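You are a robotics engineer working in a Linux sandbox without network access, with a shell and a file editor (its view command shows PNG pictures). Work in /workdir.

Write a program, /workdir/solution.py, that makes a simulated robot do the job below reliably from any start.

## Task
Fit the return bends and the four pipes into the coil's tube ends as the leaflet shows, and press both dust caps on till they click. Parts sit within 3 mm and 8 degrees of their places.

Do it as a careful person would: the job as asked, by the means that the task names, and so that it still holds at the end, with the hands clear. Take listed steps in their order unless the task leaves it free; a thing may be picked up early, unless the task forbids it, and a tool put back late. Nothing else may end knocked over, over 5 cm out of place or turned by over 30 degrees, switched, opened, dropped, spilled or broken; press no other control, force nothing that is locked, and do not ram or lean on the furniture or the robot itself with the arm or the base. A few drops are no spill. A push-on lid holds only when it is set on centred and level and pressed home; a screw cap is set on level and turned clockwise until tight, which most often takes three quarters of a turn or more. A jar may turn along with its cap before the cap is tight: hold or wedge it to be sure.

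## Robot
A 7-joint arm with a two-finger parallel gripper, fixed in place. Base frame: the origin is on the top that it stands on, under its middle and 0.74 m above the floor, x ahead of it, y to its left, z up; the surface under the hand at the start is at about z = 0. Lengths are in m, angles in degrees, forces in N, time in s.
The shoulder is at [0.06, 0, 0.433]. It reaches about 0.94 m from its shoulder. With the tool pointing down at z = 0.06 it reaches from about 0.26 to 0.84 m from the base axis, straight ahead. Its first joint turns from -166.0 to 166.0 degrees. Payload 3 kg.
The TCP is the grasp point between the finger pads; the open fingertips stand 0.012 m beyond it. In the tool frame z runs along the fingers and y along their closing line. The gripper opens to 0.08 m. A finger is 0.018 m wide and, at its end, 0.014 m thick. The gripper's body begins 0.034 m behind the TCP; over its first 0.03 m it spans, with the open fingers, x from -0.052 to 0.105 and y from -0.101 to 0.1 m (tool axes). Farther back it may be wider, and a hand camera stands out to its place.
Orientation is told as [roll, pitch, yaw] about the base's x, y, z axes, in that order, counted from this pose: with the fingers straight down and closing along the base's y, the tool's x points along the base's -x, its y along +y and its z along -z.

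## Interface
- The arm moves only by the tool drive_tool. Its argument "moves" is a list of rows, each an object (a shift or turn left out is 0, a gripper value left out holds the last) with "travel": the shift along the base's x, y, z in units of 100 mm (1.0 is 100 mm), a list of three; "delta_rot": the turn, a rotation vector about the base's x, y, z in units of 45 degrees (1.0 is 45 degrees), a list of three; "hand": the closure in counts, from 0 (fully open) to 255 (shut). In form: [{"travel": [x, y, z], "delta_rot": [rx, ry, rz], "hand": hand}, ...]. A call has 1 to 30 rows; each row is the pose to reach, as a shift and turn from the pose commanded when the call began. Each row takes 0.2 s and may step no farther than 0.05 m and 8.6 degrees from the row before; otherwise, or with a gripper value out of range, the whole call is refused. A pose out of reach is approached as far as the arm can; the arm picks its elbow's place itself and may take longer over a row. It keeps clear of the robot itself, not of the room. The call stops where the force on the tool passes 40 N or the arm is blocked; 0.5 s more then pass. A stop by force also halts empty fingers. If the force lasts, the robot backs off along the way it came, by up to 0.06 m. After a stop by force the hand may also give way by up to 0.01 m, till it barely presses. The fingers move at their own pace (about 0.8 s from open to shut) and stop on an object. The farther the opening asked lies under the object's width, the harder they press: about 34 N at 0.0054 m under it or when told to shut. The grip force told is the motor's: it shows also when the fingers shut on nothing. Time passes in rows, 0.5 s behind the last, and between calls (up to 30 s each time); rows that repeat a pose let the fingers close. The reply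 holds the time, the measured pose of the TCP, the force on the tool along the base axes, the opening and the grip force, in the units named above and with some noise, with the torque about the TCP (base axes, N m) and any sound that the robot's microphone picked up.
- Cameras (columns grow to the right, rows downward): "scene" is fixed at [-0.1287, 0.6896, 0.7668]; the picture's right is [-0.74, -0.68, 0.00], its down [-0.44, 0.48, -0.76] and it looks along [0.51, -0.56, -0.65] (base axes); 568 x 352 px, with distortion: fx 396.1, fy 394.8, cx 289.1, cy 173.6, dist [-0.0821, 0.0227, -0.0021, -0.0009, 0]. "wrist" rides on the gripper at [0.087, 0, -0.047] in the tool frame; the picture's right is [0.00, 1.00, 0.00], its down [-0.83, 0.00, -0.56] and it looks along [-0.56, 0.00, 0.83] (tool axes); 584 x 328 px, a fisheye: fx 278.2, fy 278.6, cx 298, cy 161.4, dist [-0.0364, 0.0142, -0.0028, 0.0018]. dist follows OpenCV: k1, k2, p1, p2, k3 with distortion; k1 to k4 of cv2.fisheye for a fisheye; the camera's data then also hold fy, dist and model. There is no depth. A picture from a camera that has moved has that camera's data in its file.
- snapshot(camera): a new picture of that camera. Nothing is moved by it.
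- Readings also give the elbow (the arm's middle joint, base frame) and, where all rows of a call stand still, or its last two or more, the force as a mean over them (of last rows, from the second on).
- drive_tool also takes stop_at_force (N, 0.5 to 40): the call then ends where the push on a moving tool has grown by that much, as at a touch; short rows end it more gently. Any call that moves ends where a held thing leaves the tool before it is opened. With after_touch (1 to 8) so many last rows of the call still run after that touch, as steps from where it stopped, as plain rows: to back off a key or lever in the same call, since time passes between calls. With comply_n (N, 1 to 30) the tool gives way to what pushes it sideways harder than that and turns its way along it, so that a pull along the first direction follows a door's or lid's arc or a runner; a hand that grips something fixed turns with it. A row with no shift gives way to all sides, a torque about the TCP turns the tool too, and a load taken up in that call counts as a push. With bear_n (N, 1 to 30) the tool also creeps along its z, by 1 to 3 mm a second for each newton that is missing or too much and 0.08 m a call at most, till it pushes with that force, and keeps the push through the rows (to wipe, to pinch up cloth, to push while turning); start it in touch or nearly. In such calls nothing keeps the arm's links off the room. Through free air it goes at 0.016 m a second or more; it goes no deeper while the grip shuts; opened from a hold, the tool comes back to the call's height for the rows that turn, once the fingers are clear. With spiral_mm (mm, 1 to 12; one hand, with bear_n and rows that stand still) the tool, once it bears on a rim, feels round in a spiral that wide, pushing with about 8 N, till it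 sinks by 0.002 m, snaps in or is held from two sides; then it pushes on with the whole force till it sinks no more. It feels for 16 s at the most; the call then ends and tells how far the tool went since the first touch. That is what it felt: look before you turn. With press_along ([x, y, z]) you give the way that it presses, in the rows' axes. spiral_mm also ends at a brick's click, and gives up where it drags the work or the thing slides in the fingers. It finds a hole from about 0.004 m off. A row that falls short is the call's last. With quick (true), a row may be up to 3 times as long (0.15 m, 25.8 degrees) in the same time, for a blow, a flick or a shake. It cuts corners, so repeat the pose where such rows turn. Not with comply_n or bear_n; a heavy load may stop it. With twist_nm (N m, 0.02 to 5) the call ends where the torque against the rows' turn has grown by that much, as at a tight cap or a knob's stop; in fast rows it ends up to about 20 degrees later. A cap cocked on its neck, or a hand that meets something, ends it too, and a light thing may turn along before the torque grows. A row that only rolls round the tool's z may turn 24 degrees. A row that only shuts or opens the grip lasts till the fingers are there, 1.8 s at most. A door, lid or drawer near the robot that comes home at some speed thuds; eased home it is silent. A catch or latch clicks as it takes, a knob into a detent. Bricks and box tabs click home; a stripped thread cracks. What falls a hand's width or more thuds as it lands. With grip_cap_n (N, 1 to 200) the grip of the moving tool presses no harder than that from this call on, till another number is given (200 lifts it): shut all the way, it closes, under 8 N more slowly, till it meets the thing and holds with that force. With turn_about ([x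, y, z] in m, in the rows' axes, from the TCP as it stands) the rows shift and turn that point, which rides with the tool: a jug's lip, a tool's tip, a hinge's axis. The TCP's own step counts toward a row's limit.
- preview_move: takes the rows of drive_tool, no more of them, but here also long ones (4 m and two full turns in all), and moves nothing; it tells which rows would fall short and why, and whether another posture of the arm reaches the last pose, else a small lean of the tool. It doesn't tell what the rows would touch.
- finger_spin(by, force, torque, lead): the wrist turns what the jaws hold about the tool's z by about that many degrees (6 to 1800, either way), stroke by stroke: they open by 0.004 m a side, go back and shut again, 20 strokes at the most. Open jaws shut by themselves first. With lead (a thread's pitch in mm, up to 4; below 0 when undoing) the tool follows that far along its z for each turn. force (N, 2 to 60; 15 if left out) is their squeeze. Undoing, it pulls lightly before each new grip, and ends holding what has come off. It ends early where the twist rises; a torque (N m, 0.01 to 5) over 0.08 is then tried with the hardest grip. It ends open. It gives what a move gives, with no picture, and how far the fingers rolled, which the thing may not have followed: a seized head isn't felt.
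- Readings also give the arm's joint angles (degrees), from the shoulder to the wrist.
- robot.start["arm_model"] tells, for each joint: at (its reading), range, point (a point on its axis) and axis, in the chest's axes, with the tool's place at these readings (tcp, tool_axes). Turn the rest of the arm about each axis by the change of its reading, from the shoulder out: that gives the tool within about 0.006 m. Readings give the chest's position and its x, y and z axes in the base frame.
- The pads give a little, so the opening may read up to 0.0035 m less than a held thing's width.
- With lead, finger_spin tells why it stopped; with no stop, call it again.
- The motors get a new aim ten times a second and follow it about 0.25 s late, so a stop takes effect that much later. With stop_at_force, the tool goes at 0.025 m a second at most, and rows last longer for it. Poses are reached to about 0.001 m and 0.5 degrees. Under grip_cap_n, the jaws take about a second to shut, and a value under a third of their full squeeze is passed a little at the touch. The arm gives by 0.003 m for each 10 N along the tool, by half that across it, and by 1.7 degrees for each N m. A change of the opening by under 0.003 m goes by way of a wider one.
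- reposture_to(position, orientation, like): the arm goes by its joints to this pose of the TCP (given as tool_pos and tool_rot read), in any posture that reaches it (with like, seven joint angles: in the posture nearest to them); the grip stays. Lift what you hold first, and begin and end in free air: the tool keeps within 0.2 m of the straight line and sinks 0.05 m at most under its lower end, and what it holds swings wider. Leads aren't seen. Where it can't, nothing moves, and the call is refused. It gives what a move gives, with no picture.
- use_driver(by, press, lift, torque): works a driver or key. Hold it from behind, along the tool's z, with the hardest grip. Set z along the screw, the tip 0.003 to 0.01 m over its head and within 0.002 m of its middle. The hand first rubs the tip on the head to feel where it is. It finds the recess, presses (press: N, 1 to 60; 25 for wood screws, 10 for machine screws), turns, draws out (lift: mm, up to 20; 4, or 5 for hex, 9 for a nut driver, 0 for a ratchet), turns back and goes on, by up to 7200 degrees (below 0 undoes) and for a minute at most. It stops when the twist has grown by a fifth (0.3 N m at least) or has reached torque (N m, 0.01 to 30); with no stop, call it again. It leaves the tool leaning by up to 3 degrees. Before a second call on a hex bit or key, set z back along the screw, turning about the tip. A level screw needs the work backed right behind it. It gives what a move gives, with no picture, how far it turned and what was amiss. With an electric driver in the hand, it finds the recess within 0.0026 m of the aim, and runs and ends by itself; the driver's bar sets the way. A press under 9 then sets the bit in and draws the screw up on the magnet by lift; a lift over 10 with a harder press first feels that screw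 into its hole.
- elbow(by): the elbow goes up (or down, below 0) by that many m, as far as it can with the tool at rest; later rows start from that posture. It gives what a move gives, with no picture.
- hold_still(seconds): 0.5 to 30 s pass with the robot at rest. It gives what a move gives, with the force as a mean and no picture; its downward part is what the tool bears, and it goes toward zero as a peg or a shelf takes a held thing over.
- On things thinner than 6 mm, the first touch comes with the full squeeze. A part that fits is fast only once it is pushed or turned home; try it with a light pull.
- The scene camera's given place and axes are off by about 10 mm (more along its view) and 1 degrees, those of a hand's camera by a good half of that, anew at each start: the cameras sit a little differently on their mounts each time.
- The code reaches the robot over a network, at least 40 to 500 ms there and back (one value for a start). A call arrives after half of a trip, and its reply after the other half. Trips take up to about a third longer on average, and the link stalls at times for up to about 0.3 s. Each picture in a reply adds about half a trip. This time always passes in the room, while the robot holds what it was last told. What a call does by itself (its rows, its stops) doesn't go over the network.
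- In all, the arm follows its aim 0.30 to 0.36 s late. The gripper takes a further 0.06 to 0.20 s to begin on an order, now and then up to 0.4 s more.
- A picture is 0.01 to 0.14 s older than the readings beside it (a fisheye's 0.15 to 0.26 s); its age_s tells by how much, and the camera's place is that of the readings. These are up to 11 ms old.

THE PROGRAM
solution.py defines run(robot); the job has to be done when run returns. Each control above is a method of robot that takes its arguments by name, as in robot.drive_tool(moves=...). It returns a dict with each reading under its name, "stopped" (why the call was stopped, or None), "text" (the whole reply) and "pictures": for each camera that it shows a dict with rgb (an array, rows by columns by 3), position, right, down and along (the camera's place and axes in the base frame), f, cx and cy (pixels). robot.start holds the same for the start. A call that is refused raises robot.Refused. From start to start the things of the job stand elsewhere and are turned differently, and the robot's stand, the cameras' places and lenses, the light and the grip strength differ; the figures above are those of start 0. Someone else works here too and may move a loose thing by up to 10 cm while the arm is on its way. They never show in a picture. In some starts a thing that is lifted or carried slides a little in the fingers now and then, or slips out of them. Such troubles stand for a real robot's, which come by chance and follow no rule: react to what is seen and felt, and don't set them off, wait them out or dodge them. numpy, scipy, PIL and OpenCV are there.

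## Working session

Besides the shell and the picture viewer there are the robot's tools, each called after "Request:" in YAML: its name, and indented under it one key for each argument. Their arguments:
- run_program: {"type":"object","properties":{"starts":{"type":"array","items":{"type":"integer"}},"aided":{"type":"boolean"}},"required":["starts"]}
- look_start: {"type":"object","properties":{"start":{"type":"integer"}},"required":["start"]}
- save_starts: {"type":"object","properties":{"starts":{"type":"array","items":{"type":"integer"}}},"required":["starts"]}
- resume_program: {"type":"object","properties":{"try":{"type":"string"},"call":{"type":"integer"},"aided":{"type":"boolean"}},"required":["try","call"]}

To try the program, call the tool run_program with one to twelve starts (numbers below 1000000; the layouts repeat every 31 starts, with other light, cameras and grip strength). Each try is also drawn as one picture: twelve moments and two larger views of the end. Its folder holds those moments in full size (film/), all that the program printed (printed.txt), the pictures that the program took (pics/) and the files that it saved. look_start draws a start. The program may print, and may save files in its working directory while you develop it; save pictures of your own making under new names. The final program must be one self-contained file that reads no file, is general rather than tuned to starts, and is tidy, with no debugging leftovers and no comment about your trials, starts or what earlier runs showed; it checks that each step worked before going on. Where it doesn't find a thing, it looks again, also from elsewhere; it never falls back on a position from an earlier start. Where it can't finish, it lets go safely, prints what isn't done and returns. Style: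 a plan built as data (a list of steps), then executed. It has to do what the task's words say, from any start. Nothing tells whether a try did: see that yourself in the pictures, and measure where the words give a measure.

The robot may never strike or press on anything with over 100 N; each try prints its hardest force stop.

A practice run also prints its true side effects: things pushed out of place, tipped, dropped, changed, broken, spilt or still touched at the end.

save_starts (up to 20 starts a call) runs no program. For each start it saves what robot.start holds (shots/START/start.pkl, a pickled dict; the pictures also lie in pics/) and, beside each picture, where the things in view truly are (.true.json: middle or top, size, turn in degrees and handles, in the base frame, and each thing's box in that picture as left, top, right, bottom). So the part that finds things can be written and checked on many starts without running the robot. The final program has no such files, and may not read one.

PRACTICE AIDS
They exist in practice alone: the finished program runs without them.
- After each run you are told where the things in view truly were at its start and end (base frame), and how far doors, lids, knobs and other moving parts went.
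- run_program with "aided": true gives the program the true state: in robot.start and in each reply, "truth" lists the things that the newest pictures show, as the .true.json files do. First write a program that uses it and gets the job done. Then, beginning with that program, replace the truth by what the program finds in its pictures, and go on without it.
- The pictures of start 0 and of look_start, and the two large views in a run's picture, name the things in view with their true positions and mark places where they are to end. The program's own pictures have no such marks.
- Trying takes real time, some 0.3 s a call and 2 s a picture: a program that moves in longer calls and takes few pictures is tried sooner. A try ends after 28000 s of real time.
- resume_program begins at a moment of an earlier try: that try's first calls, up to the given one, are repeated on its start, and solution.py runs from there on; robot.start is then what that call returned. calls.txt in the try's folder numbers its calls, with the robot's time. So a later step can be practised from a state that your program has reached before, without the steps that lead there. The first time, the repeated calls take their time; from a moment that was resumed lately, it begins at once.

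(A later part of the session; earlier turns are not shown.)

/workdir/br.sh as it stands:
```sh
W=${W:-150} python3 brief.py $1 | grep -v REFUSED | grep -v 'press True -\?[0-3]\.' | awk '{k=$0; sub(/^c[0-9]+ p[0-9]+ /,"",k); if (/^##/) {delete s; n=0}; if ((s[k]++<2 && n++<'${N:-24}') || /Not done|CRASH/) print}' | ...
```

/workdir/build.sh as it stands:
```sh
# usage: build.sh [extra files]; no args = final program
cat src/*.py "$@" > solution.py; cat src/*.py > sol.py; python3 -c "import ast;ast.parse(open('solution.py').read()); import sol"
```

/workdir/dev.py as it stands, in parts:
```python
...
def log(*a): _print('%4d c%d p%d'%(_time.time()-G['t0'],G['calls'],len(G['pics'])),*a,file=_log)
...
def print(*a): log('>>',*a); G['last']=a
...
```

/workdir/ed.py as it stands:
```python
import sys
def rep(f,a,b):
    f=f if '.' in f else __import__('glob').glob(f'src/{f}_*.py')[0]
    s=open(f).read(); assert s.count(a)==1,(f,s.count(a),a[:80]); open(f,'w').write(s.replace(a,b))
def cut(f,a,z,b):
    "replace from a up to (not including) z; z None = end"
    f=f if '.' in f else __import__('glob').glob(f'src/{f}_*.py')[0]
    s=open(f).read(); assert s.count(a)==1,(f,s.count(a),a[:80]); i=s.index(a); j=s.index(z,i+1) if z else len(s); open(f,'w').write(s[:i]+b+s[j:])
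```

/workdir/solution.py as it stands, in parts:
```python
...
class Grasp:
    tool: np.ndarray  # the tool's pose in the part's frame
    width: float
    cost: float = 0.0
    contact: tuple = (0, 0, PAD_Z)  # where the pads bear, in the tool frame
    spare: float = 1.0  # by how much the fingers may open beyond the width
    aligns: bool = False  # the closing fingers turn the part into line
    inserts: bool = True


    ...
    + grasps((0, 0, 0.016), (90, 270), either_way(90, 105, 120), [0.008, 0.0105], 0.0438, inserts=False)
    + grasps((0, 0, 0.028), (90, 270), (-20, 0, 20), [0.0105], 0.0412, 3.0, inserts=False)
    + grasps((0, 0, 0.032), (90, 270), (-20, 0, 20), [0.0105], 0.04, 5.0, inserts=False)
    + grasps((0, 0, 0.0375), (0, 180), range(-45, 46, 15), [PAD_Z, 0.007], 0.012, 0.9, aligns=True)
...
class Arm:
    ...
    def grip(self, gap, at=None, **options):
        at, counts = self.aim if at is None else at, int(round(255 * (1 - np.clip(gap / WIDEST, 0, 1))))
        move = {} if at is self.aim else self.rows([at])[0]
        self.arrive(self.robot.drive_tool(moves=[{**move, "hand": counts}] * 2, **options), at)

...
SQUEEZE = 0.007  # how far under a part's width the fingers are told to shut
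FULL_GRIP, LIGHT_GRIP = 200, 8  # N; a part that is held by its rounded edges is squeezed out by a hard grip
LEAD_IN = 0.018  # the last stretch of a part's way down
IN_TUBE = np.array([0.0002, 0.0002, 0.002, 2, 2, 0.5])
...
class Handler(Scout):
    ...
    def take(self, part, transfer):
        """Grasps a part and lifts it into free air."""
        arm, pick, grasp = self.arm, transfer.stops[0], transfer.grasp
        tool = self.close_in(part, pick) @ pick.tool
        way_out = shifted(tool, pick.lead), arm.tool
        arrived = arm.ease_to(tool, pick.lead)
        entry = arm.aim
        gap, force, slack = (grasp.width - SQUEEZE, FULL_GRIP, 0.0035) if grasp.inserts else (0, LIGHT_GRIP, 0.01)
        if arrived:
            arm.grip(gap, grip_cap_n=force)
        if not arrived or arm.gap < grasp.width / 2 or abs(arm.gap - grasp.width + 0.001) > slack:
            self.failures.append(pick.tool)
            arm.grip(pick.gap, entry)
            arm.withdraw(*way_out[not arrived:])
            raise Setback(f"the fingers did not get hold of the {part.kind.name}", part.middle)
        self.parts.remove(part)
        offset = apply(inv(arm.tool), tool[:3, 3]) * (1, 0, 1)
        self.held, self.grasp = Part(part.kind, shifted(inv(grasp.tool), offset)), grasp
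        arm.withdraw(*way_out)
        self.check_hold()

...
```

```bash
cd /workdir; rm -rf src_045; cp -r src src_045; for d in runs/045_*; do echo "## $d"; grep '>>' $d/log.txt | grep -v 'All the parts' | sed 's/.*>> //' | sort | uniq -c | tr -s ' ' | tr '\n' ';'; echo " thuds $(grep -c thud $d/log.txt)"; done; N=50 W=170 sh br.sh 45_17
```

```text
## runs/045_start10
 1 one dust cap had to be moved first; 2 one return bend had to be moved first; thuds 0
## runs/045_start107
 3 one return bend had to be moved first; thuds 0
## runs/045_start11
 2 one return bend had to be moved first; 1 the fingers did not get hold of the return bend; 1 the return bend does not go down all the way; thuds 0
## runs/045_start138
 3 one return bend had to be moved first; 1 the return bend does not go down all the way; thuds 0
## runs/045_start15
 2 one return bend had to be moved first; thuds 0
## runs/045_start17
 2 one dust cap had to be moved first; 1 one dust cap had to be pushed into the open; 1 one return bend had to be moved first; 2 the arm would fall short of the return bend; 1 the dust cap is not where it was; 2 the dust cap slipped out of the fingers; 1 the return bend does not go down all the way; 2 the thin inlet pipe slipped out of the fingers; thuds 1
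## runs/045_start22
 2 one return bend had to be moved first; 1 the return bend does not go down all the way; 1 the return bend slipped out of the fingers; thuds 0
## runs/045_start26
 1 one dust cap had to be moved first; thuds 0
## runs/045_start4
 2 one return bend had to be moved first; thuds 0
## runs/045_start44
 3 one return bend had to be moved first; 1 the return bend slipped out of the fingers; thuds 0
## runs/045_start45
 3 one return bend had to be moved first; 1 the return bend does not go down all the way; 1 the return bend slipped out of the fingers; thuds 0
## runs/045_start9
 3 one return bend had to be moved first; 1 the return bend does not go down all the way; thuds 0
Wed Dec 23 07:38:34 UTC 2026
## 17 L17 spirals 0 1681 c936 p144 end cpu 248
c68 p20 == across 1 [-.06 -.2 .027] t14 cost 4.2 6.0 .2 w12 [7 0 40] tilt44 DETOUR [-.18 .16 0] t0
c70 p20  preview_move ["row 5 6 7 (row 5: the arm would meet the robot's body; short by .017 m and .0 degrees; no clear posture reaches the last pose from here; it does w
c70 p20 >> the arm would fall short of the bend
c79 p23 == across 1 [-.06 -.2 .027] t11 cost 4.0 8.4 .2 w12 [8 0 40] tilt29 DETOUR [-.18 .16 0] t0
c81 p23  preview_move ["row 5 6 7 (row 5: the arm would meet the robot's body; short by .017 m and .0 degrees; no clear posture reaches the last pose from here; it does w
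c81 p23 >> the arm would fall short of the bend
c90 p26 == across 1 [-.06 -.2 .027] t13 cost 5.1 6.7 .4 w12 [8 -0 43] tilt36 DETOUR [-.18 .16 0] t0
c135 p33 == across 1 dust cap [.152 .338 .008] t0 cost 6.0 1.0 .3 w21 [-0 -1 21] tilt6 DETOUR [-.18 .22 0] t0
c145 p34   row 5: the held thing left the tool[.3 .1 .5] [56.4 56.9 7.0 87.2 -21.7 28.2 -187.9]
c146 p34 >> the dust cap slipped out of the fingers
c165 p40 == across 1 dust cap [.092 .345 .011] t90 cost 25.0 1.7 DETOUR DRAG [.112 .329 .027]
c187 p44 >> one dust cap had to be pushed into the open
c200 p47 == across 1 dust cap [.097 .35 .011] t90 cost 17.3 2.7 .2 w21 [0 7 -2] tilt121 DETOUR [-.18 .22 .01] t115
c209 p48   row 4: the held thing left the tool[-.3 -1.5 .7] [62.3 59.6 11.5 91.2 72.6 -2.2 96.2]
c210 p48 >> the dust cap slipped out of the fingers
c375 p63 == front 1 [-.08 .461 .023] t0 cost 1.2 .1 1.7 w44 [0 2 30] tilt20
c391 p64 press False 10.7
c392 p64 >> the bend does not go down all the way
c574 p82 == right inlet pipe [.05 .38 .033] t0 cost .5 .2 4.5 w12 [-1 0 44] tilt15
c587 p83  reposture_to the held thing left the tool[-.6 .0 .2] [59.7 11.2 1.1 149.7 143.0 -21.2 -19.8]
c587 p83 >> the thin inlet pipe slipped out of the fingers
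c598 p86 stock missing ['thin inlet pipe']
c607 p89 stock missing ['thin inlet pipe']
c664 p105 == right inlet pipe [.199 .201 .006] t90 cost 60.6 3.5 1.1 w76 [2 10 38] tilt90 DETOUR [-.22 .18 .01] t90
c675 p106  reposture_to the held thing left the tool[-.3 -.8 1.0] [80.1 35.7 6.6 131.1 -12.6 20.4 -172.2]
c675 p106 >> the thin inlet pipe slipped out of the fingers
c760 p119 == right dust cap [-0 -.388 .008] t0 cost 1.0 1.2 .2 w21 [3 -2 17] tilt30
c765 p120 >> the dust cap is not where it was
c784 p126 == right dust cap [-.055 -.349 .008] t0 cost 4.0 4.7 .3 w21 [4 -0 19] tilt20 DETOUR [-.19 .18 0] t0
c820 p130 == right dust cap [-.187 .181 .008] t0 cost .9 .2 .2 w21 [3 0 17] tilt30
c845 p131 press True .3
c850 p132 == left dust cap [.096 .342 .008] t180 cost 11.5 1.4 .2 w21 [-0 -2 -2] tilt155 DETOUR [-.18 .19 .01] t115
c883 p136 == left dust cap [-.187 .192 .011] t90 cost 2.7 .7 .2 w21 [0 6 13] tilt55
c911 p137 press True -.1
```

```bash
cd /workdir; python3 - <<'E'
import glob,re
for R in ('028','029','035','040','045'):
    n=[0,0]; s=[0,0]
    for f in sorted(glob.glob(f'runs/{R}_*/log.txt')):
        last=None; ev=''
        for l in open(f):
            if ' == ' in l and 'DRAG' not in l: last=l; n['DETOUR' in l]+=1
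            if 'left the tool' in l: ev=l.split('. ')[1][:32]
            if 'slipped out' in l and last:
                s['DETOUR' in last]+=1
                if R!='029' or 'DETOUR' in last: print(' ',f[5:17],re.sub(r'\s+',' ',last.split('==')[1])[-105:],'|',ev)
    print(R,'direct',s[0],'/',n[0],'detour',s[1],'/',n[1])
E
```

```text
  028_start65/  back-row bend 2 [0.121 0.039 0.023] t0 cost 1.4 0.2 0.2 w12 [-1. 0. 40.] tilt15  | reposture_to the held thing left
  028_start87/  left inlet pipe [ 0.05 -0.38 0.033] t0 cost 0.5 0.3 0.5 w12 [ 1. 1. 44.] tilt15  | reposture_to the held thing left
028 direct 2 / 168 detour 0 / 11
029 direct 52 / 129 detour 0 / 13
  035_start105  front-row bend 1 [ 0.17 -0.231 0.023] t0 cost 1.0 1.2 0.5 w44 [-0. -1. 30.] tilt10  | reposture_to the held thing left
  035_start105  front-row bend 3 [ 0.087 -0.189 0.023] t0 cost 0.7 0.2 2.3 w44 [-0. -1. 30.] tilt10  | reposture_to the held thing left
  035_start106  front-row bend 2 [0.079 0.078 0.006] t90 cost 3.1 1.3 4.2 w44 [ 0. 10. 23.] tilt80  | reposture_to the held thing left
  035_start106  front-row bend 4 [-0.193 -0.208 0.023] t0 cost 0.9 0.3 1.9 w44 [-0. -2. 30.] tilt20  | reposture_to the held thing left
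  035_start113  right dust cap [-0.143 -0.173 0.008] t0 cost 0.0 0.3 0.2 w21 [ 0. 0. 15.] tilt0  | 
  035_start114  back-row bend 1 [0.108 0.018 0.023] t0 cost 1.4 0.3 0.1 w12 [ 1. -0. 40.] tilt15  | 
  035_start115  front-row bend 1 [-0.196 0.08 0.022] t7 cost 0.5 0.1 0.2 w44 [ 0. 0. 30.] tilt0  | drive_tool stopped in row 4: the
  035_start115  right inlet pipe [0.05 0.38 0.033] t0 cost 1.7 1.8 1.8 w12 [-2. -3. 43.] tilt30  | drive_tool stopped in row 4: the
035 direct 8 / 214 detour 0 / 30
  040_start107 he rows 1 [-0.05 -0.124 0.03 ] t3 cost 10.9 11.4 0.3 w40 [ 0. 2. 41.] tilt14 DETOUR [ 0.15 -0.52 0. ] t0  | drive_tool stopped in row 2: the
  040_start138 he rows 1 [-0.049 -0.124 0.029] t1 cost 12.1 7.4 0.5 w40 [ 0. 1. 42.] tilt14 DETOUR [ 0.14 -0.51 0. ] t0  | drive_tool stopped in row 2: the
  040_start154  front-row bend 4 [-0.075 0.029 0.006] t90 cost 3.3 4.0 5.1 w44 [ 0. 10. 23.] tilt80  | reposture_to the held thing left
040 direct 1 / 188 detour 2 / 23
  045_start17/ ws 1 dust cap [0.152 0.338 0.008] t0 cost 6.0 1.0 0.3 w21 [-0. -1. 21.] tilt6 DETOUR [-0.18 0.22 0. ] t0  | drive_tool stopped in row 5: the
  045_start17/ dust cap [0.097 0.35 0.011] t90 cost 17.3 2.7 0.2 w21 [ 0. 7. -2.] tilt121 DETOUR [-0.18 0.22 0.01] t115  | drive_tool stopped in row 4: the
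  045_start17/  right inlet pipe [0.05 0.38 0.033] t0 cost 0.5 0.2 4.5 w12 [-1. 0. 44.] tilt15  | reposture_to the held thing left
  045_start17/ let pipe [0.199 0.201 0.006] t90 cost 60.6 3.5 1.1 w76 [ 2. 10. 38.] tilt90 DETOUR [-0.22 0.18 0.01] t90  | reposture_to the held thing left
  045_start22/  back-row bend 3 [ 0.058 -0.44 0.023] t0 cost 0.9 0.3 0.5 w12 [ 0. 0. 40.] tilt0  | drive_tool stopped in row 4: the
  045_start44/  front-row bend 2 [0.079 0.078 0.006] t90 cost 3.1 1.3 4.2 w44 [ 0. 10. 23.] tilt80  | reposture_to the held thing left
  045_start45/  front-row bend 1 [ 0.122 -0.514 0.023] t0 cost 0.6 0.2 2.8 w44 [ 0. 0. 30.] tilt0  | reposture_to the held thing left
045 direct 4 / 202 detour 3 / 36
```

```bash
cd /workdir; grep -h "DETOUR" runs/045_*/log.txt | grep -E "w4[01] " | cut -c1-170; python3 - <<'E'
from ed import *
rep('i','''        gap, force, slack = (grasp.width - SQUEEZE, FULL_GRIP, 0.0035) if grasp.inserts else (0, LIGHT_GRIP, 0.01)
        if arrived:
            arm.grip(gap, grip_cap_n=force)
''','''        gap, slack = (grasp.width - SQUEEZE, 0.0035) if grasp.inserts else (0, 0.01)
        if arrived:
            arm.grip(gap, grip_cap_n=grasp.force)
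''')
rep('i','''FULL_GRIP, LIGHT_GRIP = 200, 8  # N; a part that is held by its rounded edges is squeezed out by a hard grip
''','')
rep('b','''    inserts: bool = True
''','''    inserts: bool = True  # it holds the part truly enough for fitting
    force: float = 200  # the most that the fingers may press; from sloping sides a hard grip squeezes the part out
''')
rep('b',"0.0412, 3.0, inserts=False)","0.0412, 3.0, inserts=False, force=8)")
rep('b',"0.04, 5.0, inserts=False)","0.04, 5.0, inserts=False, force=8)")
E
sh build.sh; awk 'length>120' solution.py; grep -nE "open\(|pickle|truth|log\(" solution.py; sed -n 1,40p solution.py; python3 -m pyflakes solution.py 2>&1 | head; cat runs/045_start17/log.txt | sed -n '/c675/,/c760/p' | cut -c1-200
```

```text
 365 c113 p27 == bend across the rows 1  [-0.05  -0.124  0.03 ] t8 cost 12.2 7.9 0.4 w40 [ 0.  3. 40.] tilt10 DETOUR [ 0.14 -0.51  0.  ] t0
 461 c117 p27 == bend across the rows 1  [-0.05  -0.124  0.029] t5 cost 11.5 7.8 0.1 w40 [ 0.  1. 40.] tilt9 DETOUR [ 0.16 -0.52  0.  ] t0
 443 c110 p27 == bend across the rows 1  [-0.049 -0.124  0.029] t3 cost 11.9 7.4 0.2 w40 [ 0.  1. 41.] tilt12 DETOUR [ 0.12 -0.51  0.  ] t0
"""Pipes a coil: ten return bends, four pipes and two dust caps, in the leaflet's order."""
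from contextlib import suppress
from dataclasses import dataclass, field, replace
from itertools import product

import cv2
import numpy as np
from scipy import ndimage
from scipy.sparse.csgraph import dijkstra
from scipy.spatial.transform import Rotation

# ---------------------------------------------------------------- poses

X, Y, Z = np.eye(3)
DOWN = np.diag([-1.0, 1.0, -1.0])


def dot(a, b):
    return np.einsum("...i,...i", a, b)


def length(v):
    return np.sqrt(dot(v, v))


def unit(v):
    return v / (length(v)[..., None] + 1e-12)


def turn(axis, degrees):
    return Rotation.from_rotvec(np.multiply.outer(np.radians(degrees), axis)).as_matrix()


def pose(position=(0, 0, 0), axes=np.eye(3)):
    """A 4x4 pose, or a stack of them."""
    position, axes = np.asarray(position, float), np.asarray(axes, float)
    T = np.zeros(np.broadcast_shapes(position.shape[:-1], axes.shape[:-2]) + (4, 4))
    T[..., :3, :3], T[..., :3, 3], T[..., 3, 3] = axes, position, 1
    return T

python3.13: No module named pyflakes
1413 c675 p106   . reposture_to the held thing left the tool; the commanded pose is now the measured one []  [-0.3, -0.8, 1.0] [80.1, 35.7, 6.6, 131.1, -12.6, 20.4, -172.2]
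1413 c675 p106 >> the thin inlet pipe slipped out of the fingers
1428 c685 p109 == right inlet pipe  [ 0.05  -0.38   0.033] t0 cost 0.7 0.5 4.5 w12 [ 1. -0. 44.] tilt15 
1444 c700 p110 !REFUSED reposture_to it found no way there; nothing moved [ 65.  12.  -4. 151. 148. -21. -25.] [  20.2   13.9   -0.4  159.5   63.    -5.5 -102.7]
1444 c700 p110 !REFUSED reposture_to it found no way there; nothing moved [ 43.  13.  -2. 155. 105. -13. -64.] [  20.2   13.9   -0.4  159.5   63.    -5.5 -102.7]
1460 c716 p111 == left inlet pipe  [-0.176  0.187  0.006] t90 cost 3.4 0.5 0.5 w12 [ 0. 10. 31.] tilt55 
1504 c760 p119 == right dust cap  [-0.    -0.388  0.008] t0 cost 1.0 1.2 0.2 w21 [ 3. -2. 17.] tilt30 
```

```bash
cd /workdir; rm -rf src_046; cp -r src src_046; md5sum solution.py
```

```text
71a2623374dbb538d4e57921f47ea638  solution.py
```

Request:
run_program:
  starts: [155,156,157,158,159,160,161,162,163,164,165,166]

```text
start 155: the program ran to its end; ended at 1099 s after 522 calls; force stops 0; side effects: none; picture: runs/046_start155/film.png
truly, at the start (base frame, m): thin inlet pipe middle [0.35, 0.43, 0.044], turned -90.0 degrees; outlet pipe middle [0.4, 0.43, 0.039], turned -90.0 degrees; thin inlet pipe middle [0.35, -0.33, 0.044], turned -90.0 degrees; outlet pipe middle [0.4, -0.33, 0.039], turned -90.0 degrees; return bend middle [0.445, 0.182, 0.022], turned 167.0 degrees; return bend middle [0.248, -0.372, 0.022], turned -41.0 degrees; return bend middle [0.272, 0.425, 0.022], turned 19.0 degrees; return bend middle [0.418, -0.113, 0.022], turned 14.0 degrees; return bend middle [0.186, 0.33, 0.022], turned -67.0 degrees; return bend middle [0.34, -0.427, 0.022], turned 51.0 degrees; return bend middle [0.457, 0.044, 0.022], turned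 36.0 degrees; return bend middle [0.469, -0.036, 0.022], turned -138.0 degrees; return bend middle [0.355, 0.139, 0.027], turned 21.0 degrees; return bend middle [0.404, -0.442, 0.022], turned -96.0 degrees; dust cap middle [0.41, 0.259, 0.008], turned -19.0 degrees; leaflet middle [0.61, -0.194, 0.133], turned -91.0 degrees
truly, at the end (base frame, m): thin inlet pipe middle [0.286, -0.117, 0.1], turned -75.0 degrees; outlet pipe middle [0.314, 0.217, 0.095], turned -30.0 degrees; thin inlet pipe middle [0.286, 0.233, 0.1], turned -139.0 degrees; outlet pipe middle [0.314, -0.132, 0.095], turned -90.0 degrees; return bend middle [0.314, 0.106, 0.084], turned 90.0 degrees; return bend middle [0.286, 0.121, 0.084], turned -90.0 degrees; return bend middle [0.3, 0.034, 0.084], turned -30.0 degrees; return bend middle [0.286, -0.005, 0.084], turned -90.0 degrees; return bend middle [0.286, 0.185, 0.084], turned -90.0 degrees; return bend middle [0.314, -0.022, 0.084], turned 90.0 degrees; return bend middle [0.286, -0.069, 0.084], turned 90.0 degrees; return bend middle [0.3, 0.066, 0.084], turned 150.0 degrees; return bend middle [0.314, 0.169, 0.084], turned 90.0 degrees; return bend middle [0.314, -0.085, 0.084], turned -90.0 degrees; dust cap middle [0.314, 0.217, 0.124], turned -30.0 degrees; dust cap middle [0.314, -0.132, 0.124], turned 21.0 degrees
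All the parts are in their places, and both caps have clicked.

start 156: the program ran to its end; ended at 3424 s after 1947 calls; force stops 0; side effects: rb bend5 on the floor; picture: runs/046_start156/film.png
truly, at the start (base frame, m): thin inlet pipe middle [0.728, 0.233, 0.044], turned -135.0 degrees; outlet pipe middle [0.764, 0.198, 0.039], turned -135.0 degrees; thin inlet pipe middle [0.191, -0.304, 0.044], turned -135.0 degrees; outlet pipe middle [0.226, -0.339, 0.039], turned -135.0 degrees; return bend middle [0.529, -0.036, 0.022], turned -54.0 degrees; return bend middle [0.187, -0.438, 0.022], turned 13.0 degrees; return bend middle [0.327, 0.066, 0.022], turned 14.0 degrees; return bend middle [0.283, -0.023, 0.006], turned -84.0 degrees; return bend middle [0.492, 0.153, 0.027], turned 100.0 degrees; return bend middle [0.128, -0.284, 0.022], turned 117.0 degrees; return bend middle [0.39, 0.258, 0.022], turned 58.0 degrees; return bend middle [0.266, -0.199, 0.015], turned 144.0 degrees; return bend middle [0.627, 0.058, 0.022], turned 30.0 degrees; return bend middle [0.44, -0.119, 0.022], turned 73.0 degrees; dust cap middle [0.729, 0.296, 0.008], turned -67.0 degrees; dust cap middle [0.333, -0.227, 0.008], turned 26.0 degrees
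truly, at the end (base frame, m): thin inlet pipe middle [0.728, 0.233, 0.044], turned -135.0 degrees; outlet pipe middle [0.764, 0.198, 0.039], turned -135.0 degrees; return bend middle [0.473, 0.03, 0.084], turned -135.0 degrees; return bend middle [0.383, -0.06, 0.084], turned -135.0 degrees; return bend middle [0.436, 0.011, 0.084], turned -74.0 degrees; return bend middle [0.465, 0.06, 0.084], turned -135.0 degrees; return bend middle [0.339, -0.105, 0.084], turned 45.0 degrees; return bend middle [0.875, 1.236, -0.734], turned 79.0 degrees; return bend middle [0.518, 0.074, 0.084], turned 45.0 degrees; return bend middle [0.375, -0.03, 0.084], turned 45.0 degrees; return bend middle [0.33, -0.075, 0.084], turned 45.0 degrees; return bend middle [0.413, -0.011, 0.084], turned 105.0 degrees; dust cap middle [0.729, 0.296, 0.008], turned -67.0 degrees; dust cap middle [0.333, -0.227, 0.008], turned 26.0 degrees; circuit chart middle [0.79, -0.034, 0.133], turned -131.0 degrees
one return bend had to be moved first
the return bend slipped out of the fingers
the return bend slipped out of the fingers
the return bend slipped out of the fingers
the return bend does not go down all the way
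the return bend slipped out of the fingers
one return bend had to be moved first
no return bend is to be had
no return bend is to be had
no return bend is to be had
no return bend is to be had
no return bend is to be had
no return bend is to be had
no return bend is to be had
no return bend is to be had
no return bend is to be had
no return bend is to be had
no return bend is to be had
no return bend is to be had
the arm found no way
the arm found no way
no return bend is to be had
the arm found no way
no return bend is to be had
no return bend is to be had
no return bend is to be had
no return bend is to be had
Not done (no return bend is to be had): fit the front-row bend 4; fit the right outlet pipe; fit the left outlet pipe; fit the right inlet pipe; fit the left inlet pipe; check the bends and the pipes; press on the right dust cap; press on the left dust cap; check the piped coil

start 157: the program ran to its end; ended at 976 s after 544 calls; force stops 0; side effects: none; picture: runs/046_start157/film.png
truly, at the start (base frame, m): thin inlet pipe middle [0.764, 0.339, 0.044], turned -135.0 degrees; outlet pipe middle [0.799, 0.304, 0.039], turned -135.0 degrees; thin inlet pipe middle [0.226, -0.198, 0.044], turned -135.0 degrees; outlet pipe middle [0.262, -0.233, 0.039], turned -135.0 degrees; return bend middle [0.727, 0.362, 0.022], turned -28.0 degrees; return bend middle [0.226, -0.292, 0.022], turned -6.0 degrees; return bend middle [0.367, 0.26, 0.022], turned -72.0 degrees; return bend middle [0.43, 0.191, 0.022], turned 151.0 degrees; return bend middle [0.498, 0.229, 0.027], turned -6.0 degrees; return bend middle [0.576, 0.013, 0.022], turned -64.0 degrees; return bend middle [0.69, 0.151, 0.022], turned -74.0 degrees; return bend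 middle [0.127, -0.171, 0.022], turned -144.0 degrees; return bend middle [0.714, 0.443, 0.022], turned -165.0 degrees; return bend middle [0.503, -0.033, 0.022], turned 96.0 degrees; dust cap middle [0.596, 0.501, 0.008], turned -85.0 degrees; dust cap middle [0.291, 0.093, 0.008], turned 109.0 degrees
truly, at the end (base frame, m): thin inlet pipe middle [0.332, -0.002, 0.1], turned 134.0 degrees; outlet pipe middle [0.587, 0.214, 0.095], turned -14.0 degrees; thin inlet pipe middle [0.579, 0.245, 0.1], turned -75.0 degrees; outlet pipe middle [0.34, -0.033, 0.095], turned -75.0 degrees; return bend middle [0.411, 0.077, 0.084], turned 45.0 degrees; return bend middle [0.366, 0.032, 0.084], turned 44.0 degrees; return bend middle [0.5, 0.166, 0.084], turned -135.0 degrees; return bend middle [0.374, 0.001, 0.084], turned 45.0 degrees; return bend middle [0.448, 0.095, 0.084], turned -75.0 degrees; return bend middle [0.508, 0.136, 0.084], turned 45.0 degrees; return bend middle [0.419, 0.046, 0.084], turned 45.0 degrees; return bend middle [0.471, 0.117, 0.084], turned -75.0 degrees; return bend middle [0.545, 0.211, 0.084], turned -135.0 degrees; return bend middle [0.554, 0.18, 0.084], turned 45.0 degrees; dust cap middle [0.587, 0.214, 0.124], turned -81.0 degrees; dust cap middle [0.34, -0.033, 0.124], turned 105.0 degrees
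All the parts are in their places, and both caps have clicked.

start 158: the program ran to its end; ended at 1068 s after 640 calls; force stops 0; side effects: none; picture: runs/046_start158/film.png
truly, at the start (base frame, m): thin inlet pipe middle [0.693, 0.198, 0.044], turned -135.0 degrees; outlet pipe middle [0.728, 0.162, 0.039], turned -135.0 degrees; thin inlet pipe middle [0.155, -0.339, 0.044], turned -135.0 degrees; outlet pipe middle [0.191, -0.375, 0.039], turned -135.0 degrees; return bend middle [0.345, 0.202, 0.022], turned 101.0 degrees; return bend middle [0.187, -0.181, 0.022], turned -60.0 degrees; return bend middle [0.559, 0.424, 0.022], turned -124.0 degrees; return bend middle [0.397, -0.183, 0.022], turned 86.0 degrees; return bend middle [0.66, 0.37, 0.022], turned 54.0 degrees; return bend middle [0.071, -0.239, 0.022], turned 17.0 degrees; return bend middle [0.502, -0.094, 0.022], turned -8.0 degrees; return bend middle [0.3, -0.246, 0.022], turned 86.0 degrees; return bend middle [0.464, 0.248, 0.022], turned 26.0 degrees; return bend middle [0.373, -0.245, 0.022], turned 133.0 degrees; dust cap middle [0.548, 0.295, 0.008], turned -91.0 degrees; dust cap middle [0.004, -0.229, 0.008], turned 65.0 degrees
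truly, at the end (base frame, m): thin inlet pipe middle [0.508, 0.103, 0.1], turned -136.0 degrees; outlet pipe middle [0.517, 0.073, 0.095], turned -75.0 degrees; thin inlet pipe middle [0.261, -0.144, 0.1], turned -105.0 degrees; outlet pipe middle [0.269, -0.174, 0.095], turned 105.0 degrees; return bend middle [0.4, -0.024, 0.084], turned 105.0 degrees; return bend middle [0.378, -0.047, 0.084], turned -75.0 degrees; return bend middle [0.43, 0.025, 0.084], turned -135.0 degrees; return bend middle [0.475, 0.07, 0.084], turned -135.0 degrees; return bend middle [0.34, -0.065, 0.084], turned 45.0 degrees; return bend middle [0.295, -0.11, 0.084], turned 45.0 degrees; return bend middle [0.303, -0.14, 0.084], turned 45.0 degrees; return bend middle [0.438, -0.006, 0.084], turned 45.0 degrees; return bend middle [0.483, 0.039, 0.084], turned 45.0 degrees; return bend middle [0.348, -0.096, 0.084], turned -136.0 degrees; dust cap middle [0.517, 0.073, 0.124], turned -88.0 degrees; dust cap middle [0.269, -0.174, 0.124], turned 116.0 degrees
the return bend does not go down all the way
the return bend slipped out of the fingers
All the parts are in their places, and both caps have clicked.

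start 159: the program ran to its end; ended at 1296 s after 666 calls; force stops 0; side effects: none; picture: runs/046_start159/film.png
truly, at the start (base frame, m): thin inlet pipe middle [0.35, 0.63, 0.044], turned -90.0 degrees; outlet pipe middle [0.4, 0.63, 0.039], turned -90.0 degrees; thin inlet pipe middle [0.35, -0.13, 0.044], turned -90.0 degrees; outlet pipe middle [0.4, -0.13, 0.039], turned -90.0 degrees; return bend middle [0.354, 0.492, 0.006], turned -30.0 degrees; return bend middle [0.43, 0.045, 0.022], turned 150.0 degrees; return bend middle [0.442, 0.311, 0.022], turned -174.0 degrees; return bend middle [0.204, -0.134, 0.022], turned 78.0 degrees; return bend middle [0.423, 0.393, 0.022], turned -79.0 degrees; return bend middle [0.405, 0.093, 0.022], turned 152.0 degrees; return bend middle [0.469, 0.62, 0.022], turned 138.0 degrees; return bend middle [0.344, -0.215, 0.022], turned 168.0 degrees; return bend middle [0.469, 0.691, 0.022], turned 74.0 degrees; return bend middle [0.404, 0.212, 0.022], turned 100.0 degrees; dust cap middle [0.432, 0.448, 0.008], turned -35.0 degrees; dust cap middle [0.376, 0.03, 0.008], turned -10.0 degrees
truly, at the end (base frame, m): thin inlet pipe middle [0.286, 0.083, 0.1], turned -90.0 degrees; outlet pipe middle [0.314, 0.068, 0.095], turned 30.0 degrees; thin inlet pipe middle [0.286, 0.433, 0.1], turned -30.0 degrees; outlet pipe middle [0.314, 0.417, 0.095], turned -30.0 degrees; return bend middle [0.286, 0.385, 0.084], turned -90.0 degrees; return bend middle [0.314, 0.179, 0.084], turned -90.0 degrees; return bend middle [0.314, 0.369, 0.084], turned 90.0 degrees; return bend middle [0.3, 0.266, 0.084], turned 150.0 degrees; return bend middle [0.286, 0.131, 0.084], turned -90.0 degrees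; return bend middle [0.314, 0.306, 0.084], turned 90.0 degrees; return bend middle [0.314, 0.115, 0.084], turned 90.0 degrees; return bend middle [0.286, 0.195, 0.084], turned 90.0 degrees; return bend middle [0.3, 0.234, 0.084], turned 150.0 degrees; return bend middle [0.286, 0.321, 0.084], turned 91.0 degrees; dust cap middle [0.314, 0.068, 0.124], turned -13.0 degrees; dust cap middle [0.314, 0.417, 0.124], turned 85.0 degrees
the return bend does not go down all the way
one return bend had to be moved first
one return bend had to be moved first
the dust cap is not where it was
All the parts are in their places, and both caps have clicked.

start 160: the program ran to its end; ended at 3667 s after 2088 calls; force stops 0; side effects: rb inlet1 on the floor; picture: runs/046_start160/film.png
truly, at the start (base frame, m): thin inlet pipe middle [0.35, 0.58, 0.044], turned -90.0 degrees; outlet pipe middle [0.4, 0.58, 0.039], turned -90.0 degrees; thin inlet pipe middle [0.35, -0.18, 0.044], turned -90.0 degrees; outlet pipe middle [0.4, -0.18, 0.039], turned -90.0 degrees; return bend middle [0.311, 0.714, 0.022], turned 127.0 degrees; return bend middle [0.194, -0.228, 0.022], turned -165.0 degrees; return bend middle [0.161, 0.399, 0.022], turned 162.0 degrees; return bend middle [0.214, 0.034, 0.022], turned 49.0 degrees; return bend middle [0.17, 0.589, 0.022], turned 7.0 degrees; return bend middle [0.455, -0.207, 0.022], turned -48.0 degrees; return bend middle [0.142, 0.307, 0.022], turned 126.0 degrees; return bend middle [0.451, 0.092, 0.022], turned 121.0 degrees; return bend middle [0.219, 0.484, 0.022], turned -99.0 degrees; return bend middle [0.395, 0.026, 0.022], turned -67.0 degrees; dust cap middle [0.413, 0.21, 0.008], turned -25.0 degrees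; dust cap middle [0.207, -0.13, 0.008], turned -176.0 degrees
truly, at the end (base frame, m): outlet pipe middle [0.314, 0.367, 0.095], turned -30.0 degrees; return bend middle [0.3, 0.216, 0.084], turned 150.0 degrees; return bend middle [0.314, 0.128, 0.084], turned 90.0 degrees; return bend middle [0.286, 0.335, 0.084], turned -90.0 degrees; return bend middle [0.286, 0.145, 0.084], turned -90.0 degrees; return bend middle [0.3, 0.184, 0.084], turned -30.0 degrees; return bend middle [0.286, 0.272, 0.084], turned 90.0 degrees; return bend middle [0.314, 0.319, 0.084], turned -90.0 degrees; return bend middle [0.314, 0.256, 0.084], turned -90.0 degrees; dust cap middle [0.413, 0.21, 0.008], turned -25.0 degrees; dust cap middle [0.207, -0.13, 0.008], turned -176.0 degrees
the arm would fall short of the return bend
one return bend had to be moved first
the return bend does not go down all the way
the bend across the rows 2 does not sit right
one return bend had to be moved first
the return bend does not go down all the way
the thin inlet pipe slipped out of the fingers
the thin inlet pipe slipped out of the fingers
no thin inlet pipe is to be had
no thin inlet pipe is to be had
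no thin inlet pipe is to be had
no thin inlet pipe is to be had
no thin inlet pipe is to be had
no thin inlet pipe is to be had
no thin inlet pipe is to be had
no thin inlet pipe is to be had
no thin inlet pipe is to be had
no thin inlet pipe is to be had
no thin inlet pipe is to be had
no thin inlet pipe is to be had
no thin inlet pipe is to be had
no thin inlet pipe is to be had
no thin inlet pipe is to be had
no thin inlet pipe is to be had
no thin inlet pipe is to be had
no thin inlet pipe is to be had
no thin inlet pipe is to be had
no thin inlet pipe is to be had
Not done (no thin inlet pipe is to be had): fit the left inlet pipe; check the bends and the pipes; press on the right dust cap; press on the left dust cap; check the piped coil

start 161: the program ran to its end; ended at 1218 s after 559 calls; force stops 0; side effects: none; picture: runs/046_start161/film.png
truly, at the start (base frame, m): thin inlet pipe middle [0.35, 0.73, 0.044], turned -90.0 degrees; outlet pipe middle [0.4, 0.73, 0.039], turned -90.0 degrees; thin inlet pipe middle [0.35, -0.03, 0.044], turned -90.0 degrees; outlet pipe middle [0.4, -0.03, 0.039], turned -90.0 degrees; return bend middle [0.144, 0.819, 0.022], turned -143.0 degrees; return bend middle [0.403, 0.273, 0.022], turned -179.0 degrees; return bend middle [0.413, 0.694, 0.022], turned -14.0 degrees; return bend middle [0.194, 0.252, 0.022], turned 62.0 degrees; return bend middle [0.442, 0.331, 0.022], turned 122.0 degrees; return bend middle [0.257, 0.062, 0.026], turned -158.0 degrees; return bend middle [0.125, 0.517, 0.022], turned 124.0 degrees; return bend middle [0.289, -0.166, 0.022], turned 82.0 degrees; return bend middle [0.224, 0.484, 0.006], turned -89.0 degrees; return bend middle [0.288, 0.0,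 0.022], turned -62.0 degrees; dust cap middle [0.167, 0.424, 0.008], turned 45.0 degrees; dust cap middle [0.444, -0.072, 0.008], turned 63.0 degrees
truly, at the end (base frame, m): thin inlet pipe middle [0.286, 0.183, 0.1], turned 180.0 degrees; outlet pipe middle [0.314, 0.168, 0.095], turned 90.0 degrees; thin inlet pipe middle [0.286, 0.533, 0.1], turned -60.0 degrees; outlet pipe middle [0.314, 0.517, 0.095], turned -30.0 degrees; return bend middle [0.286, 0.421, 0.084], turned 90.0 degrees; return bend middle [0.314, 0.215, 0.084], turned -90.0 degrees; return bend middle [0.3, 0.334, 0.084], turned -30.0 degrees; return bend middle [0.286, 0.294, 0.084], turned 90.0 degrees; return bend middle [0.3, 0.366, 0.084], turned 150.0 degrees; return bend middle [0.314, 0.406, 0.084], turned -90.0 degrees; return bend middle [0.314, 0.469, 0.084], turned 90.0 degrees; return bend middle [0.286, 0.231, 0.084], turned 91.0 degrees; return bend middle [0.286, 0.485, 0.084], turned 90.0 degrees; return bend middle [0.314, 0.278, 0.084], turned 90.0 degrees; dust cap middle [0.314, 0.517, 0.124], turned 47.0 degrees; dust cap middle [0.314, 0.168, 0.124], turned 116.0 degrees
one return bend had to be moved first
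All the parts are in their places, and both caps have clicked.

start 162: the program ran to its end; ended at 1140 s after 641 calls; force stops 0; side effects: none; picture: runs/046_start162/film.png
truly, at the start (base frame, m): thin inlet pipe middle [0.3, 0.68, 0.044], turned -90.0 degrees; outlet pipe middle [0.35, 0.68, 0.039], turned -90.0 degrees; thin inlet pipe middle [0.3, -0.08, 0.044], turned -90.0 degrees; outlet pipe middle [0.35, -0.08, 0.039], turned -90.0 degrees; return bend middle [0.044, 0.521, 0.022], turned -166.0 degrees; return bend middle [0.223, -0.138, 0.022], turned 44.0 degrees; return bend middle [0.362, 0.345, 0.022], turned 22.0 degrees; return bend middle [0.293, 0.116, 0.03], turned 63.0 degrees; return bend middle [0.201, 0.276, 0.03], turned -91.0 degrees; return bend middle [0.331, -0.178, 0.022], turned 160.0 degrees; return bend middle [0.363, 0.644, 0.022], turned -167.0 degrees; return bend middle [0.364, 0.094, 0.022], turned -168.0 degrees; return bend middle [0.07, 0.366, 0.022], turned 101.0 degrees; return bend middle [0.357, 0.27, 0.022], turned -13.0 degrees; dust cap middle [0.331, 0.76, 0.008], turned 36.0 degrees; dust cap middle [0.358, 0.228, 0.008], turned -116.0 degrees
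truly, at the end (base frame, m): thin inlet pipe middle [0.236, 0.483, 0.1], turned -90.0 degrees; outlet pipe middle [0.264, 0.118, 0.095], turned 30.0 degrees; thin inlet pipe middle [0.236, 0.133, 0.1], turned 0.0 degrees; outlet pipe middle [0.264, 0.467, 0.095], turned -30.0 degrees; return bend middle [0.236, 0.245, 0.084], turned -90.0 degrees; return bend middle [0.236, 0.435, 0.084], turned -90.0 degrees; return bend middle [0.264, 0.229, 0.084], turned -90.0 degrees; return bend middle [0.264, 0.165, 0.084], turned 90.0 degrees; return bend middle [0.236, 0.371, 0.084], turned 90.0 degrees; return bend middle [0.236, 0.181, 0.084], turned 90.0 degrees; return bend middle [0.25, 0.316, 0.084], turned 150.0 degrees; return bend middle [0.264, 0.356, 0.084], turned -90.0 degrees; return bend middle [0.264, 0.419, 0.084], turned 90.0 degrees; return bend middle [0.25, 0.284, 0.084], turned -30.0 degrees; dust cap middle [0.264, 0.118, 0.124], turned 126.0 degrees; dust cap middle [0.264, 0.467, 0.124], turned -118.0 degrees
one return bend had to be moved first
one return bend had to be moved first
All the parts are in their places, and both caps have clicked.

start 163: the program ran to its end; ended at 1037 s after 555 calls; force stops 0; side effects: none; picture: runs/046_start163/film.png
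truly, at the start (base frame, m): thin inlet pipe middle [0.35, 0.43, 0.044], turned -90.0 degrees; outlet pipe middle [0.4, 0.43, 0.039], turned -90.0 degrees; thin inlet pipe middle [0.35, -0.33, 0.044], turned -90.0 degrees; outlet pipe middle [0.4, -0.33, 0.039], turned -90.0 degrees; return bend middle [0.215, 0.457, 0.022], turned -83.0 degrees; return bend middle [0.398, -0.401, 0.022], turned -75.0 degrees; return bend middle [0.433, 0.221, 0.022], turned 133.0 degrees; return bend middle [0.218, -0.184, 0.006], turned 115.0 degrees; return bend middle [0.166, 0.295, 0.022], turned 10.0 degrees; return bend middle [0.116, -0.339, 0.022], turned 124.0 degrees; return bend middle [0.408, 0.163, 0.022], turned 28.0 degrees; return bend middle [0.455, -0.098, 0.022], turned 92.0 degrees; return bend middle [0.141, 0.347, 0.022], turned 141.0 degrees; return bend middle [0.457, -0.377, 0.022], turned -120.0 degrees; dust cap middle [0.449, 0.427, 0.008], turned -107.0 degrees; dust cap middle [0.337, -0.441, 0.008], turned -57.0 degrees
truly, at the end (base frame, m): thin inlet pipe middle [0.286, -0.116, 0.1], turned -90.0 degrees; outlet pipe middle [0.314, -0.132, 0.095], turned -90.0 degrees; thin inlet pipe middle [0.286, 0.233, 0.1], turned -150.0 degrees; outlet pipe middle [0.314, 0.217, 0.095], turned -30.0 degrees; return bend middle [0.3, 0.066, 0.084], turned -30.0 degrees; return bend middle [0.3, 0.034, 0.084], turned -30.0 degrees; return bend middle [0.314, 0.169, 0.084], turned 90.0 degrees; return bend middle [0.286, 0.185, 0.084], turned 90.0 degrees; return bend middle [0.314, 0.106, 0.084], turned 90.0 degrees; return bend middle [0.286, -0.005, 0.084], turned 90.0 degrees; return bend middle [0.314, -0.021, 0.084], turned 90.0 degrees; return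 bend middle [0.286, 0.121, 0.084], turned 90.0 degrees; return bend middle [0.314, -0.085, 0.084], turned 90.0 degrees; return bend middle [0.286, -0.069, 0.084], turned -90.0 degrees; dust cap middle [0.314, 0.217, 0.124], turned -106.0 degrees; dust cap middle [0.314, -0.132, 0.124], turned -58.0 degrees
one return bend had to be moved first
one return bend had to be moved first
All the parts are in their places, and both caps have clicked.

start 164: the program ran to its end; ended at 1720 s after 814 calls; force stops 0; side effects: none; picture: runs/046_start164/film.png
truly, at the start (base frame, m): thin inlet pipe middle [0.35, 0.13, 0.044], turned -90.0 degrees; outlet pipe middle [0.4, 0.13, 0.039], turned -90.0 degrees; thin inlet pipe middle [0.35, -0.63, 0.044], turned -90.0 degrees; outlet pipe middle [0.4, -0.63, 0.039], turned -90.0 degrees; return bend middle [0.196, 0.156, 0.022], turned 75.0 degrees; return bend middle [0.151, -0.573, 0.022], turned 56.0 degrees; return bend middle [0.375, 0.222, 0.022], turned 122.0 degrees; return bend middle [0.222, -0.38, 0.006], turned -85.0 degrees; return bend middle [0.214, -0.165, 0.006], turned -103.0 degrees; return bend middle [0.38, -0.753, 0.022], turned -30.0 degrees; return bend middle [0.2, -0.098, 0.022], turned 136.0 degrees; return bend middle [0.188, -0.654, 0.022], turned 177.0 degrees; return bend middle [0.445, -0.303, 0.022], turned -3.0 degrees; return bend middle [0.381, -0.695, 0.022], turned -111.0 degrees; dust cap middle [0.388, -0.305, 0.008], turned 102.0 degrees; dust cap middle [0.454, -0.721, 0.008], turned 24.0 degrees
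truly, at the end (base frame, m): thin inlet pipe middle [0.286, -0.067, 0.1], turned 84.0 degrees; outlet pipe middle [0.314, -0.432, 0.095], turned -28.0 degrees; thin inlet pipe middle [0.286, -0.417, 0.1], turned -90.0 degrees; outlet pipe middle [0.314, -0.083, 0.095], turned -90.0 degrees; return bend middle [0.286, -0.178, 0.084], turned 90.0 degrees; return bend middle [0.314, -0.194, 0.084], turned 90.0 degrees; return bend middle [0.314, -0.321, 0.084], turned 90.0 degrees; return bend middle [0.286, -0.306, 0.084], turned -90.0 degrees; return bend middle [0.286, -0.115, 0.084], turned 90.0 degrees; return bend middle [0.314, -0.131, 0.084], turned -90.0 degrees; return bend middle [0.3, -0.234, 0.084], turned 150.0 degrees; return bend middle [0.286, -0.369, 0.084], turned 91.0 degrees; return bend middle [0.3, -0.266, 0.084], turned -30.0 degrees; return bend middle [0.314, -0.385, 0.084], turned -90.0 degrees; dust cap middle [0.314, -0.083, 0.124], turned 78.0 degrees; dust cap middle [0.314, -0.432, 0.124], turned 172.0 degrees
one return bend had to be moved first
the fingers did not get hold of the return bend
one return bend had to be moved first
the return bend cannot be put there as it is held
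one return bend had to be moved first
the return bend does not go down all the way
All the parts are in their places, and both caps have clicked.

start 165: the program ran to its end; ended at 3543 s after 2121 calls; force stops 0; side effects: none; picture: runs/046_start165/film.png
truly, at the start (base frame, m): thin inlet pipe middle [0.35, 0.43, 0.044], turned -90.0 degrees; outlet pipe middle [0.4, 0.43, 0.039], turned -90.0 degrees; thin inlet pipe middle [0.35, -0.33, 0.044], turned -90.0 degrees; outlet pipe middle [0.4, -0.33, 0.039], turned -90.0 degrees; return bend middle [0.415, 0.052, 0.022], turned 108.0 degrees; return bend middle [0.192, -0.269, 0.022], turned 86.0 degrees; return bend middle [0.181, 0.29, 0.022], turned -51.0 degrees; return bend middle [0.403, -0.003, 0.022], turned -147.0 degrees; return bend middle [0.384, 0.499, 0.022], turned 24.0 degrees; return bend middle [0.252, -0.345, 0.022], turned 7.0 degrees; return bend middle [0.206, 0.364, 0.022], turned 14.0 degrees; return bend middle [0.4, -0.087, 0.022], turned -139.0 degrees; return bend middle [0.089, 0.379, 0.022], turned 29.0 degrees; return bend middle [0.357, -0.19, 0.006], turned 36.0 degrees; leaflet middle [0.604, -0.172, 0.133], turned -88.0 degrees
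truly, at the end (base frame, m): thin inlet pipe middle [0.286, -0.116, 0.1], turned -90.0 degrees; outlet pipe middle [0.314, 0.217, 0.095], turned -31.0 degrees; thin inlet pipe middle [0.286, 0.233, 0.1], turned -150.0 degrees; return bend middle [0.286, 0.121, 0.084], turned 90.0 degrees; return bend middle [0.286, -0.069, 0.084], turned 90.0 degrees; return bend middle [0.314, 0.106, 0.084], turned -90.0 degrees; return bend middle [0.3, 0.066, 0.084], turned -30.0 degrees; return bend middle [0.314, -0.022, 0.084], turned 90.0 degrees; return bend middle [0.286, -0.006, 0.084], turned 90.0 degrees; return bend middle [0.3, 0.034, 0.084], turned 150.0 degrees; return bend middle [0.314, 0.169, 0.084], turned 90.0 degrees; return bend middle [0.286, 0.185, 0.084], turned -90.0 degrees
the fingers did not get hold of the dust cap
one return bend had to be moved first
one return bend had to be moved first
no dust cap is to be had
no dust cap is to be had
no dust cap is to be had
no dust cap is to be had
no dust cap is to be had
no dust cap is to be had
no dust cap is to be had
no dust cap is to be had
no dust cap is to be had
no dust cap is to be had
no dust cap is to be had
no dust cap is to be had
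no dust cap is to be had
no dust cap is to be had
no dust cap is to be had
no dust cap is to be had
no dust cap is to be had
no dust cap is to be had
no dust cap is to be had
no dust cap is to be had
Not done (no dust cap is to be had): press on the left dust cap; check the piped coil

start 166: the program ran to its end; ended at 1749 s after 899 calls; force stops 0; side effects: none; picture: runs/046_start166/film.png
truly, at the start (base frame, m): thin inlet pipe middle [0.764, 0.339, 0.044], turned -135.0 degrees; outlet pipe middle [0.799, 0.304, 0.039], turned -135.0 degrees; thin inlet pipe middle [0.226, -0.198, 0.044], turned -135.0 degrees; outlet pipe middle [0.262, -0.233, 0.039], turned -135.0 degrees; return bend middle [0.507, 0.427, 0.022], turned 2.0 degrees; return bend middle [0.241, 0.002, 0.006], turned 63.0 degrees; return bend middle [0.517, 0.318, 0.022], turned 129.0 degrees; return bend middle [0.495, -0.042, 0.022], turned 67.0 degrees; return bend middle [0.557, 0.129, 0.027], turned 87.0 degrees; return bend middle [0.273, -0.383, 0.022], turned 142.0 degrees; return bend middle [0.65, 0.153, 0.022], turned -2.0 degrees; return bend middle [0.529, 0.036, 0.022], turned -164.0 degrees; return bend middle [0.719, 0.387, 0.022], turned 80.0 degrees; return bend middle [0.173, -0.057, 0.022], turned -105.0 degrees; dust cap middle [0.466, 0.29, 0.008], turned 53.0 degrees; dust cap middle [0.38, 0.155, 0.008], turned -115.0 degrees
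truly, at the end (base frame, m): thin inlet pipe middle [0.579, 0.245, 0.1], turned 135.0 degrees; outlet pipe middle [0.34, -0.033, 0.095], turned -15.0 degrees; thin inlet pipe middle [0.332, -0.002, 0.1], turned -75.0 degrees; outlet pipe middle [0.587, 0.214, 0.095], turned -75.0 degrees; return bend middle [0.509, 0.136, 0.084], turned 45.0 degrees; return bend middle [0.546, 0.211, 0.084], turned -135.0 degrees; return bend middle [0.374, 0.001, 0.084], turned -135.0 degrees; return bend middle [0.448, 0.095, 0.084], turned 105.0 degrees; return bend middle [0.411, 0.076, 0.084], turned -135.0 degrees; return bend middle [0.366, 0.032, 0.084], turned -135.0 degrees; return bend middle [0.419, 0.046, 0.084], turned -135.0 degrees; return bend middle [0.471, 0.117, 0.084], turned -75.0 degrees; return bend middle [0.501, 0.166, 0.084], turned 45.0 degrees; return bend middle [0.554, 0.181, 0.084], turned 45.0 degrees; dust cap middle [0.587, 0.214, 0.124], turned 52.0 degrees; dust cap middle [0.34, -0.033, 0.124], turned 69.0 degrees
the fingers did not get hold of the return bend
one return bend had to be moved first
one return bend had to be moved first
the bend across the rows 1 does not sit right
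one return bend had to be pushed into the open
the fingers did not get hold of the return bend
one return bend had to be moved first
the return bend does not go down all the way
All the parts are in their places, and both caps have clicked.
```

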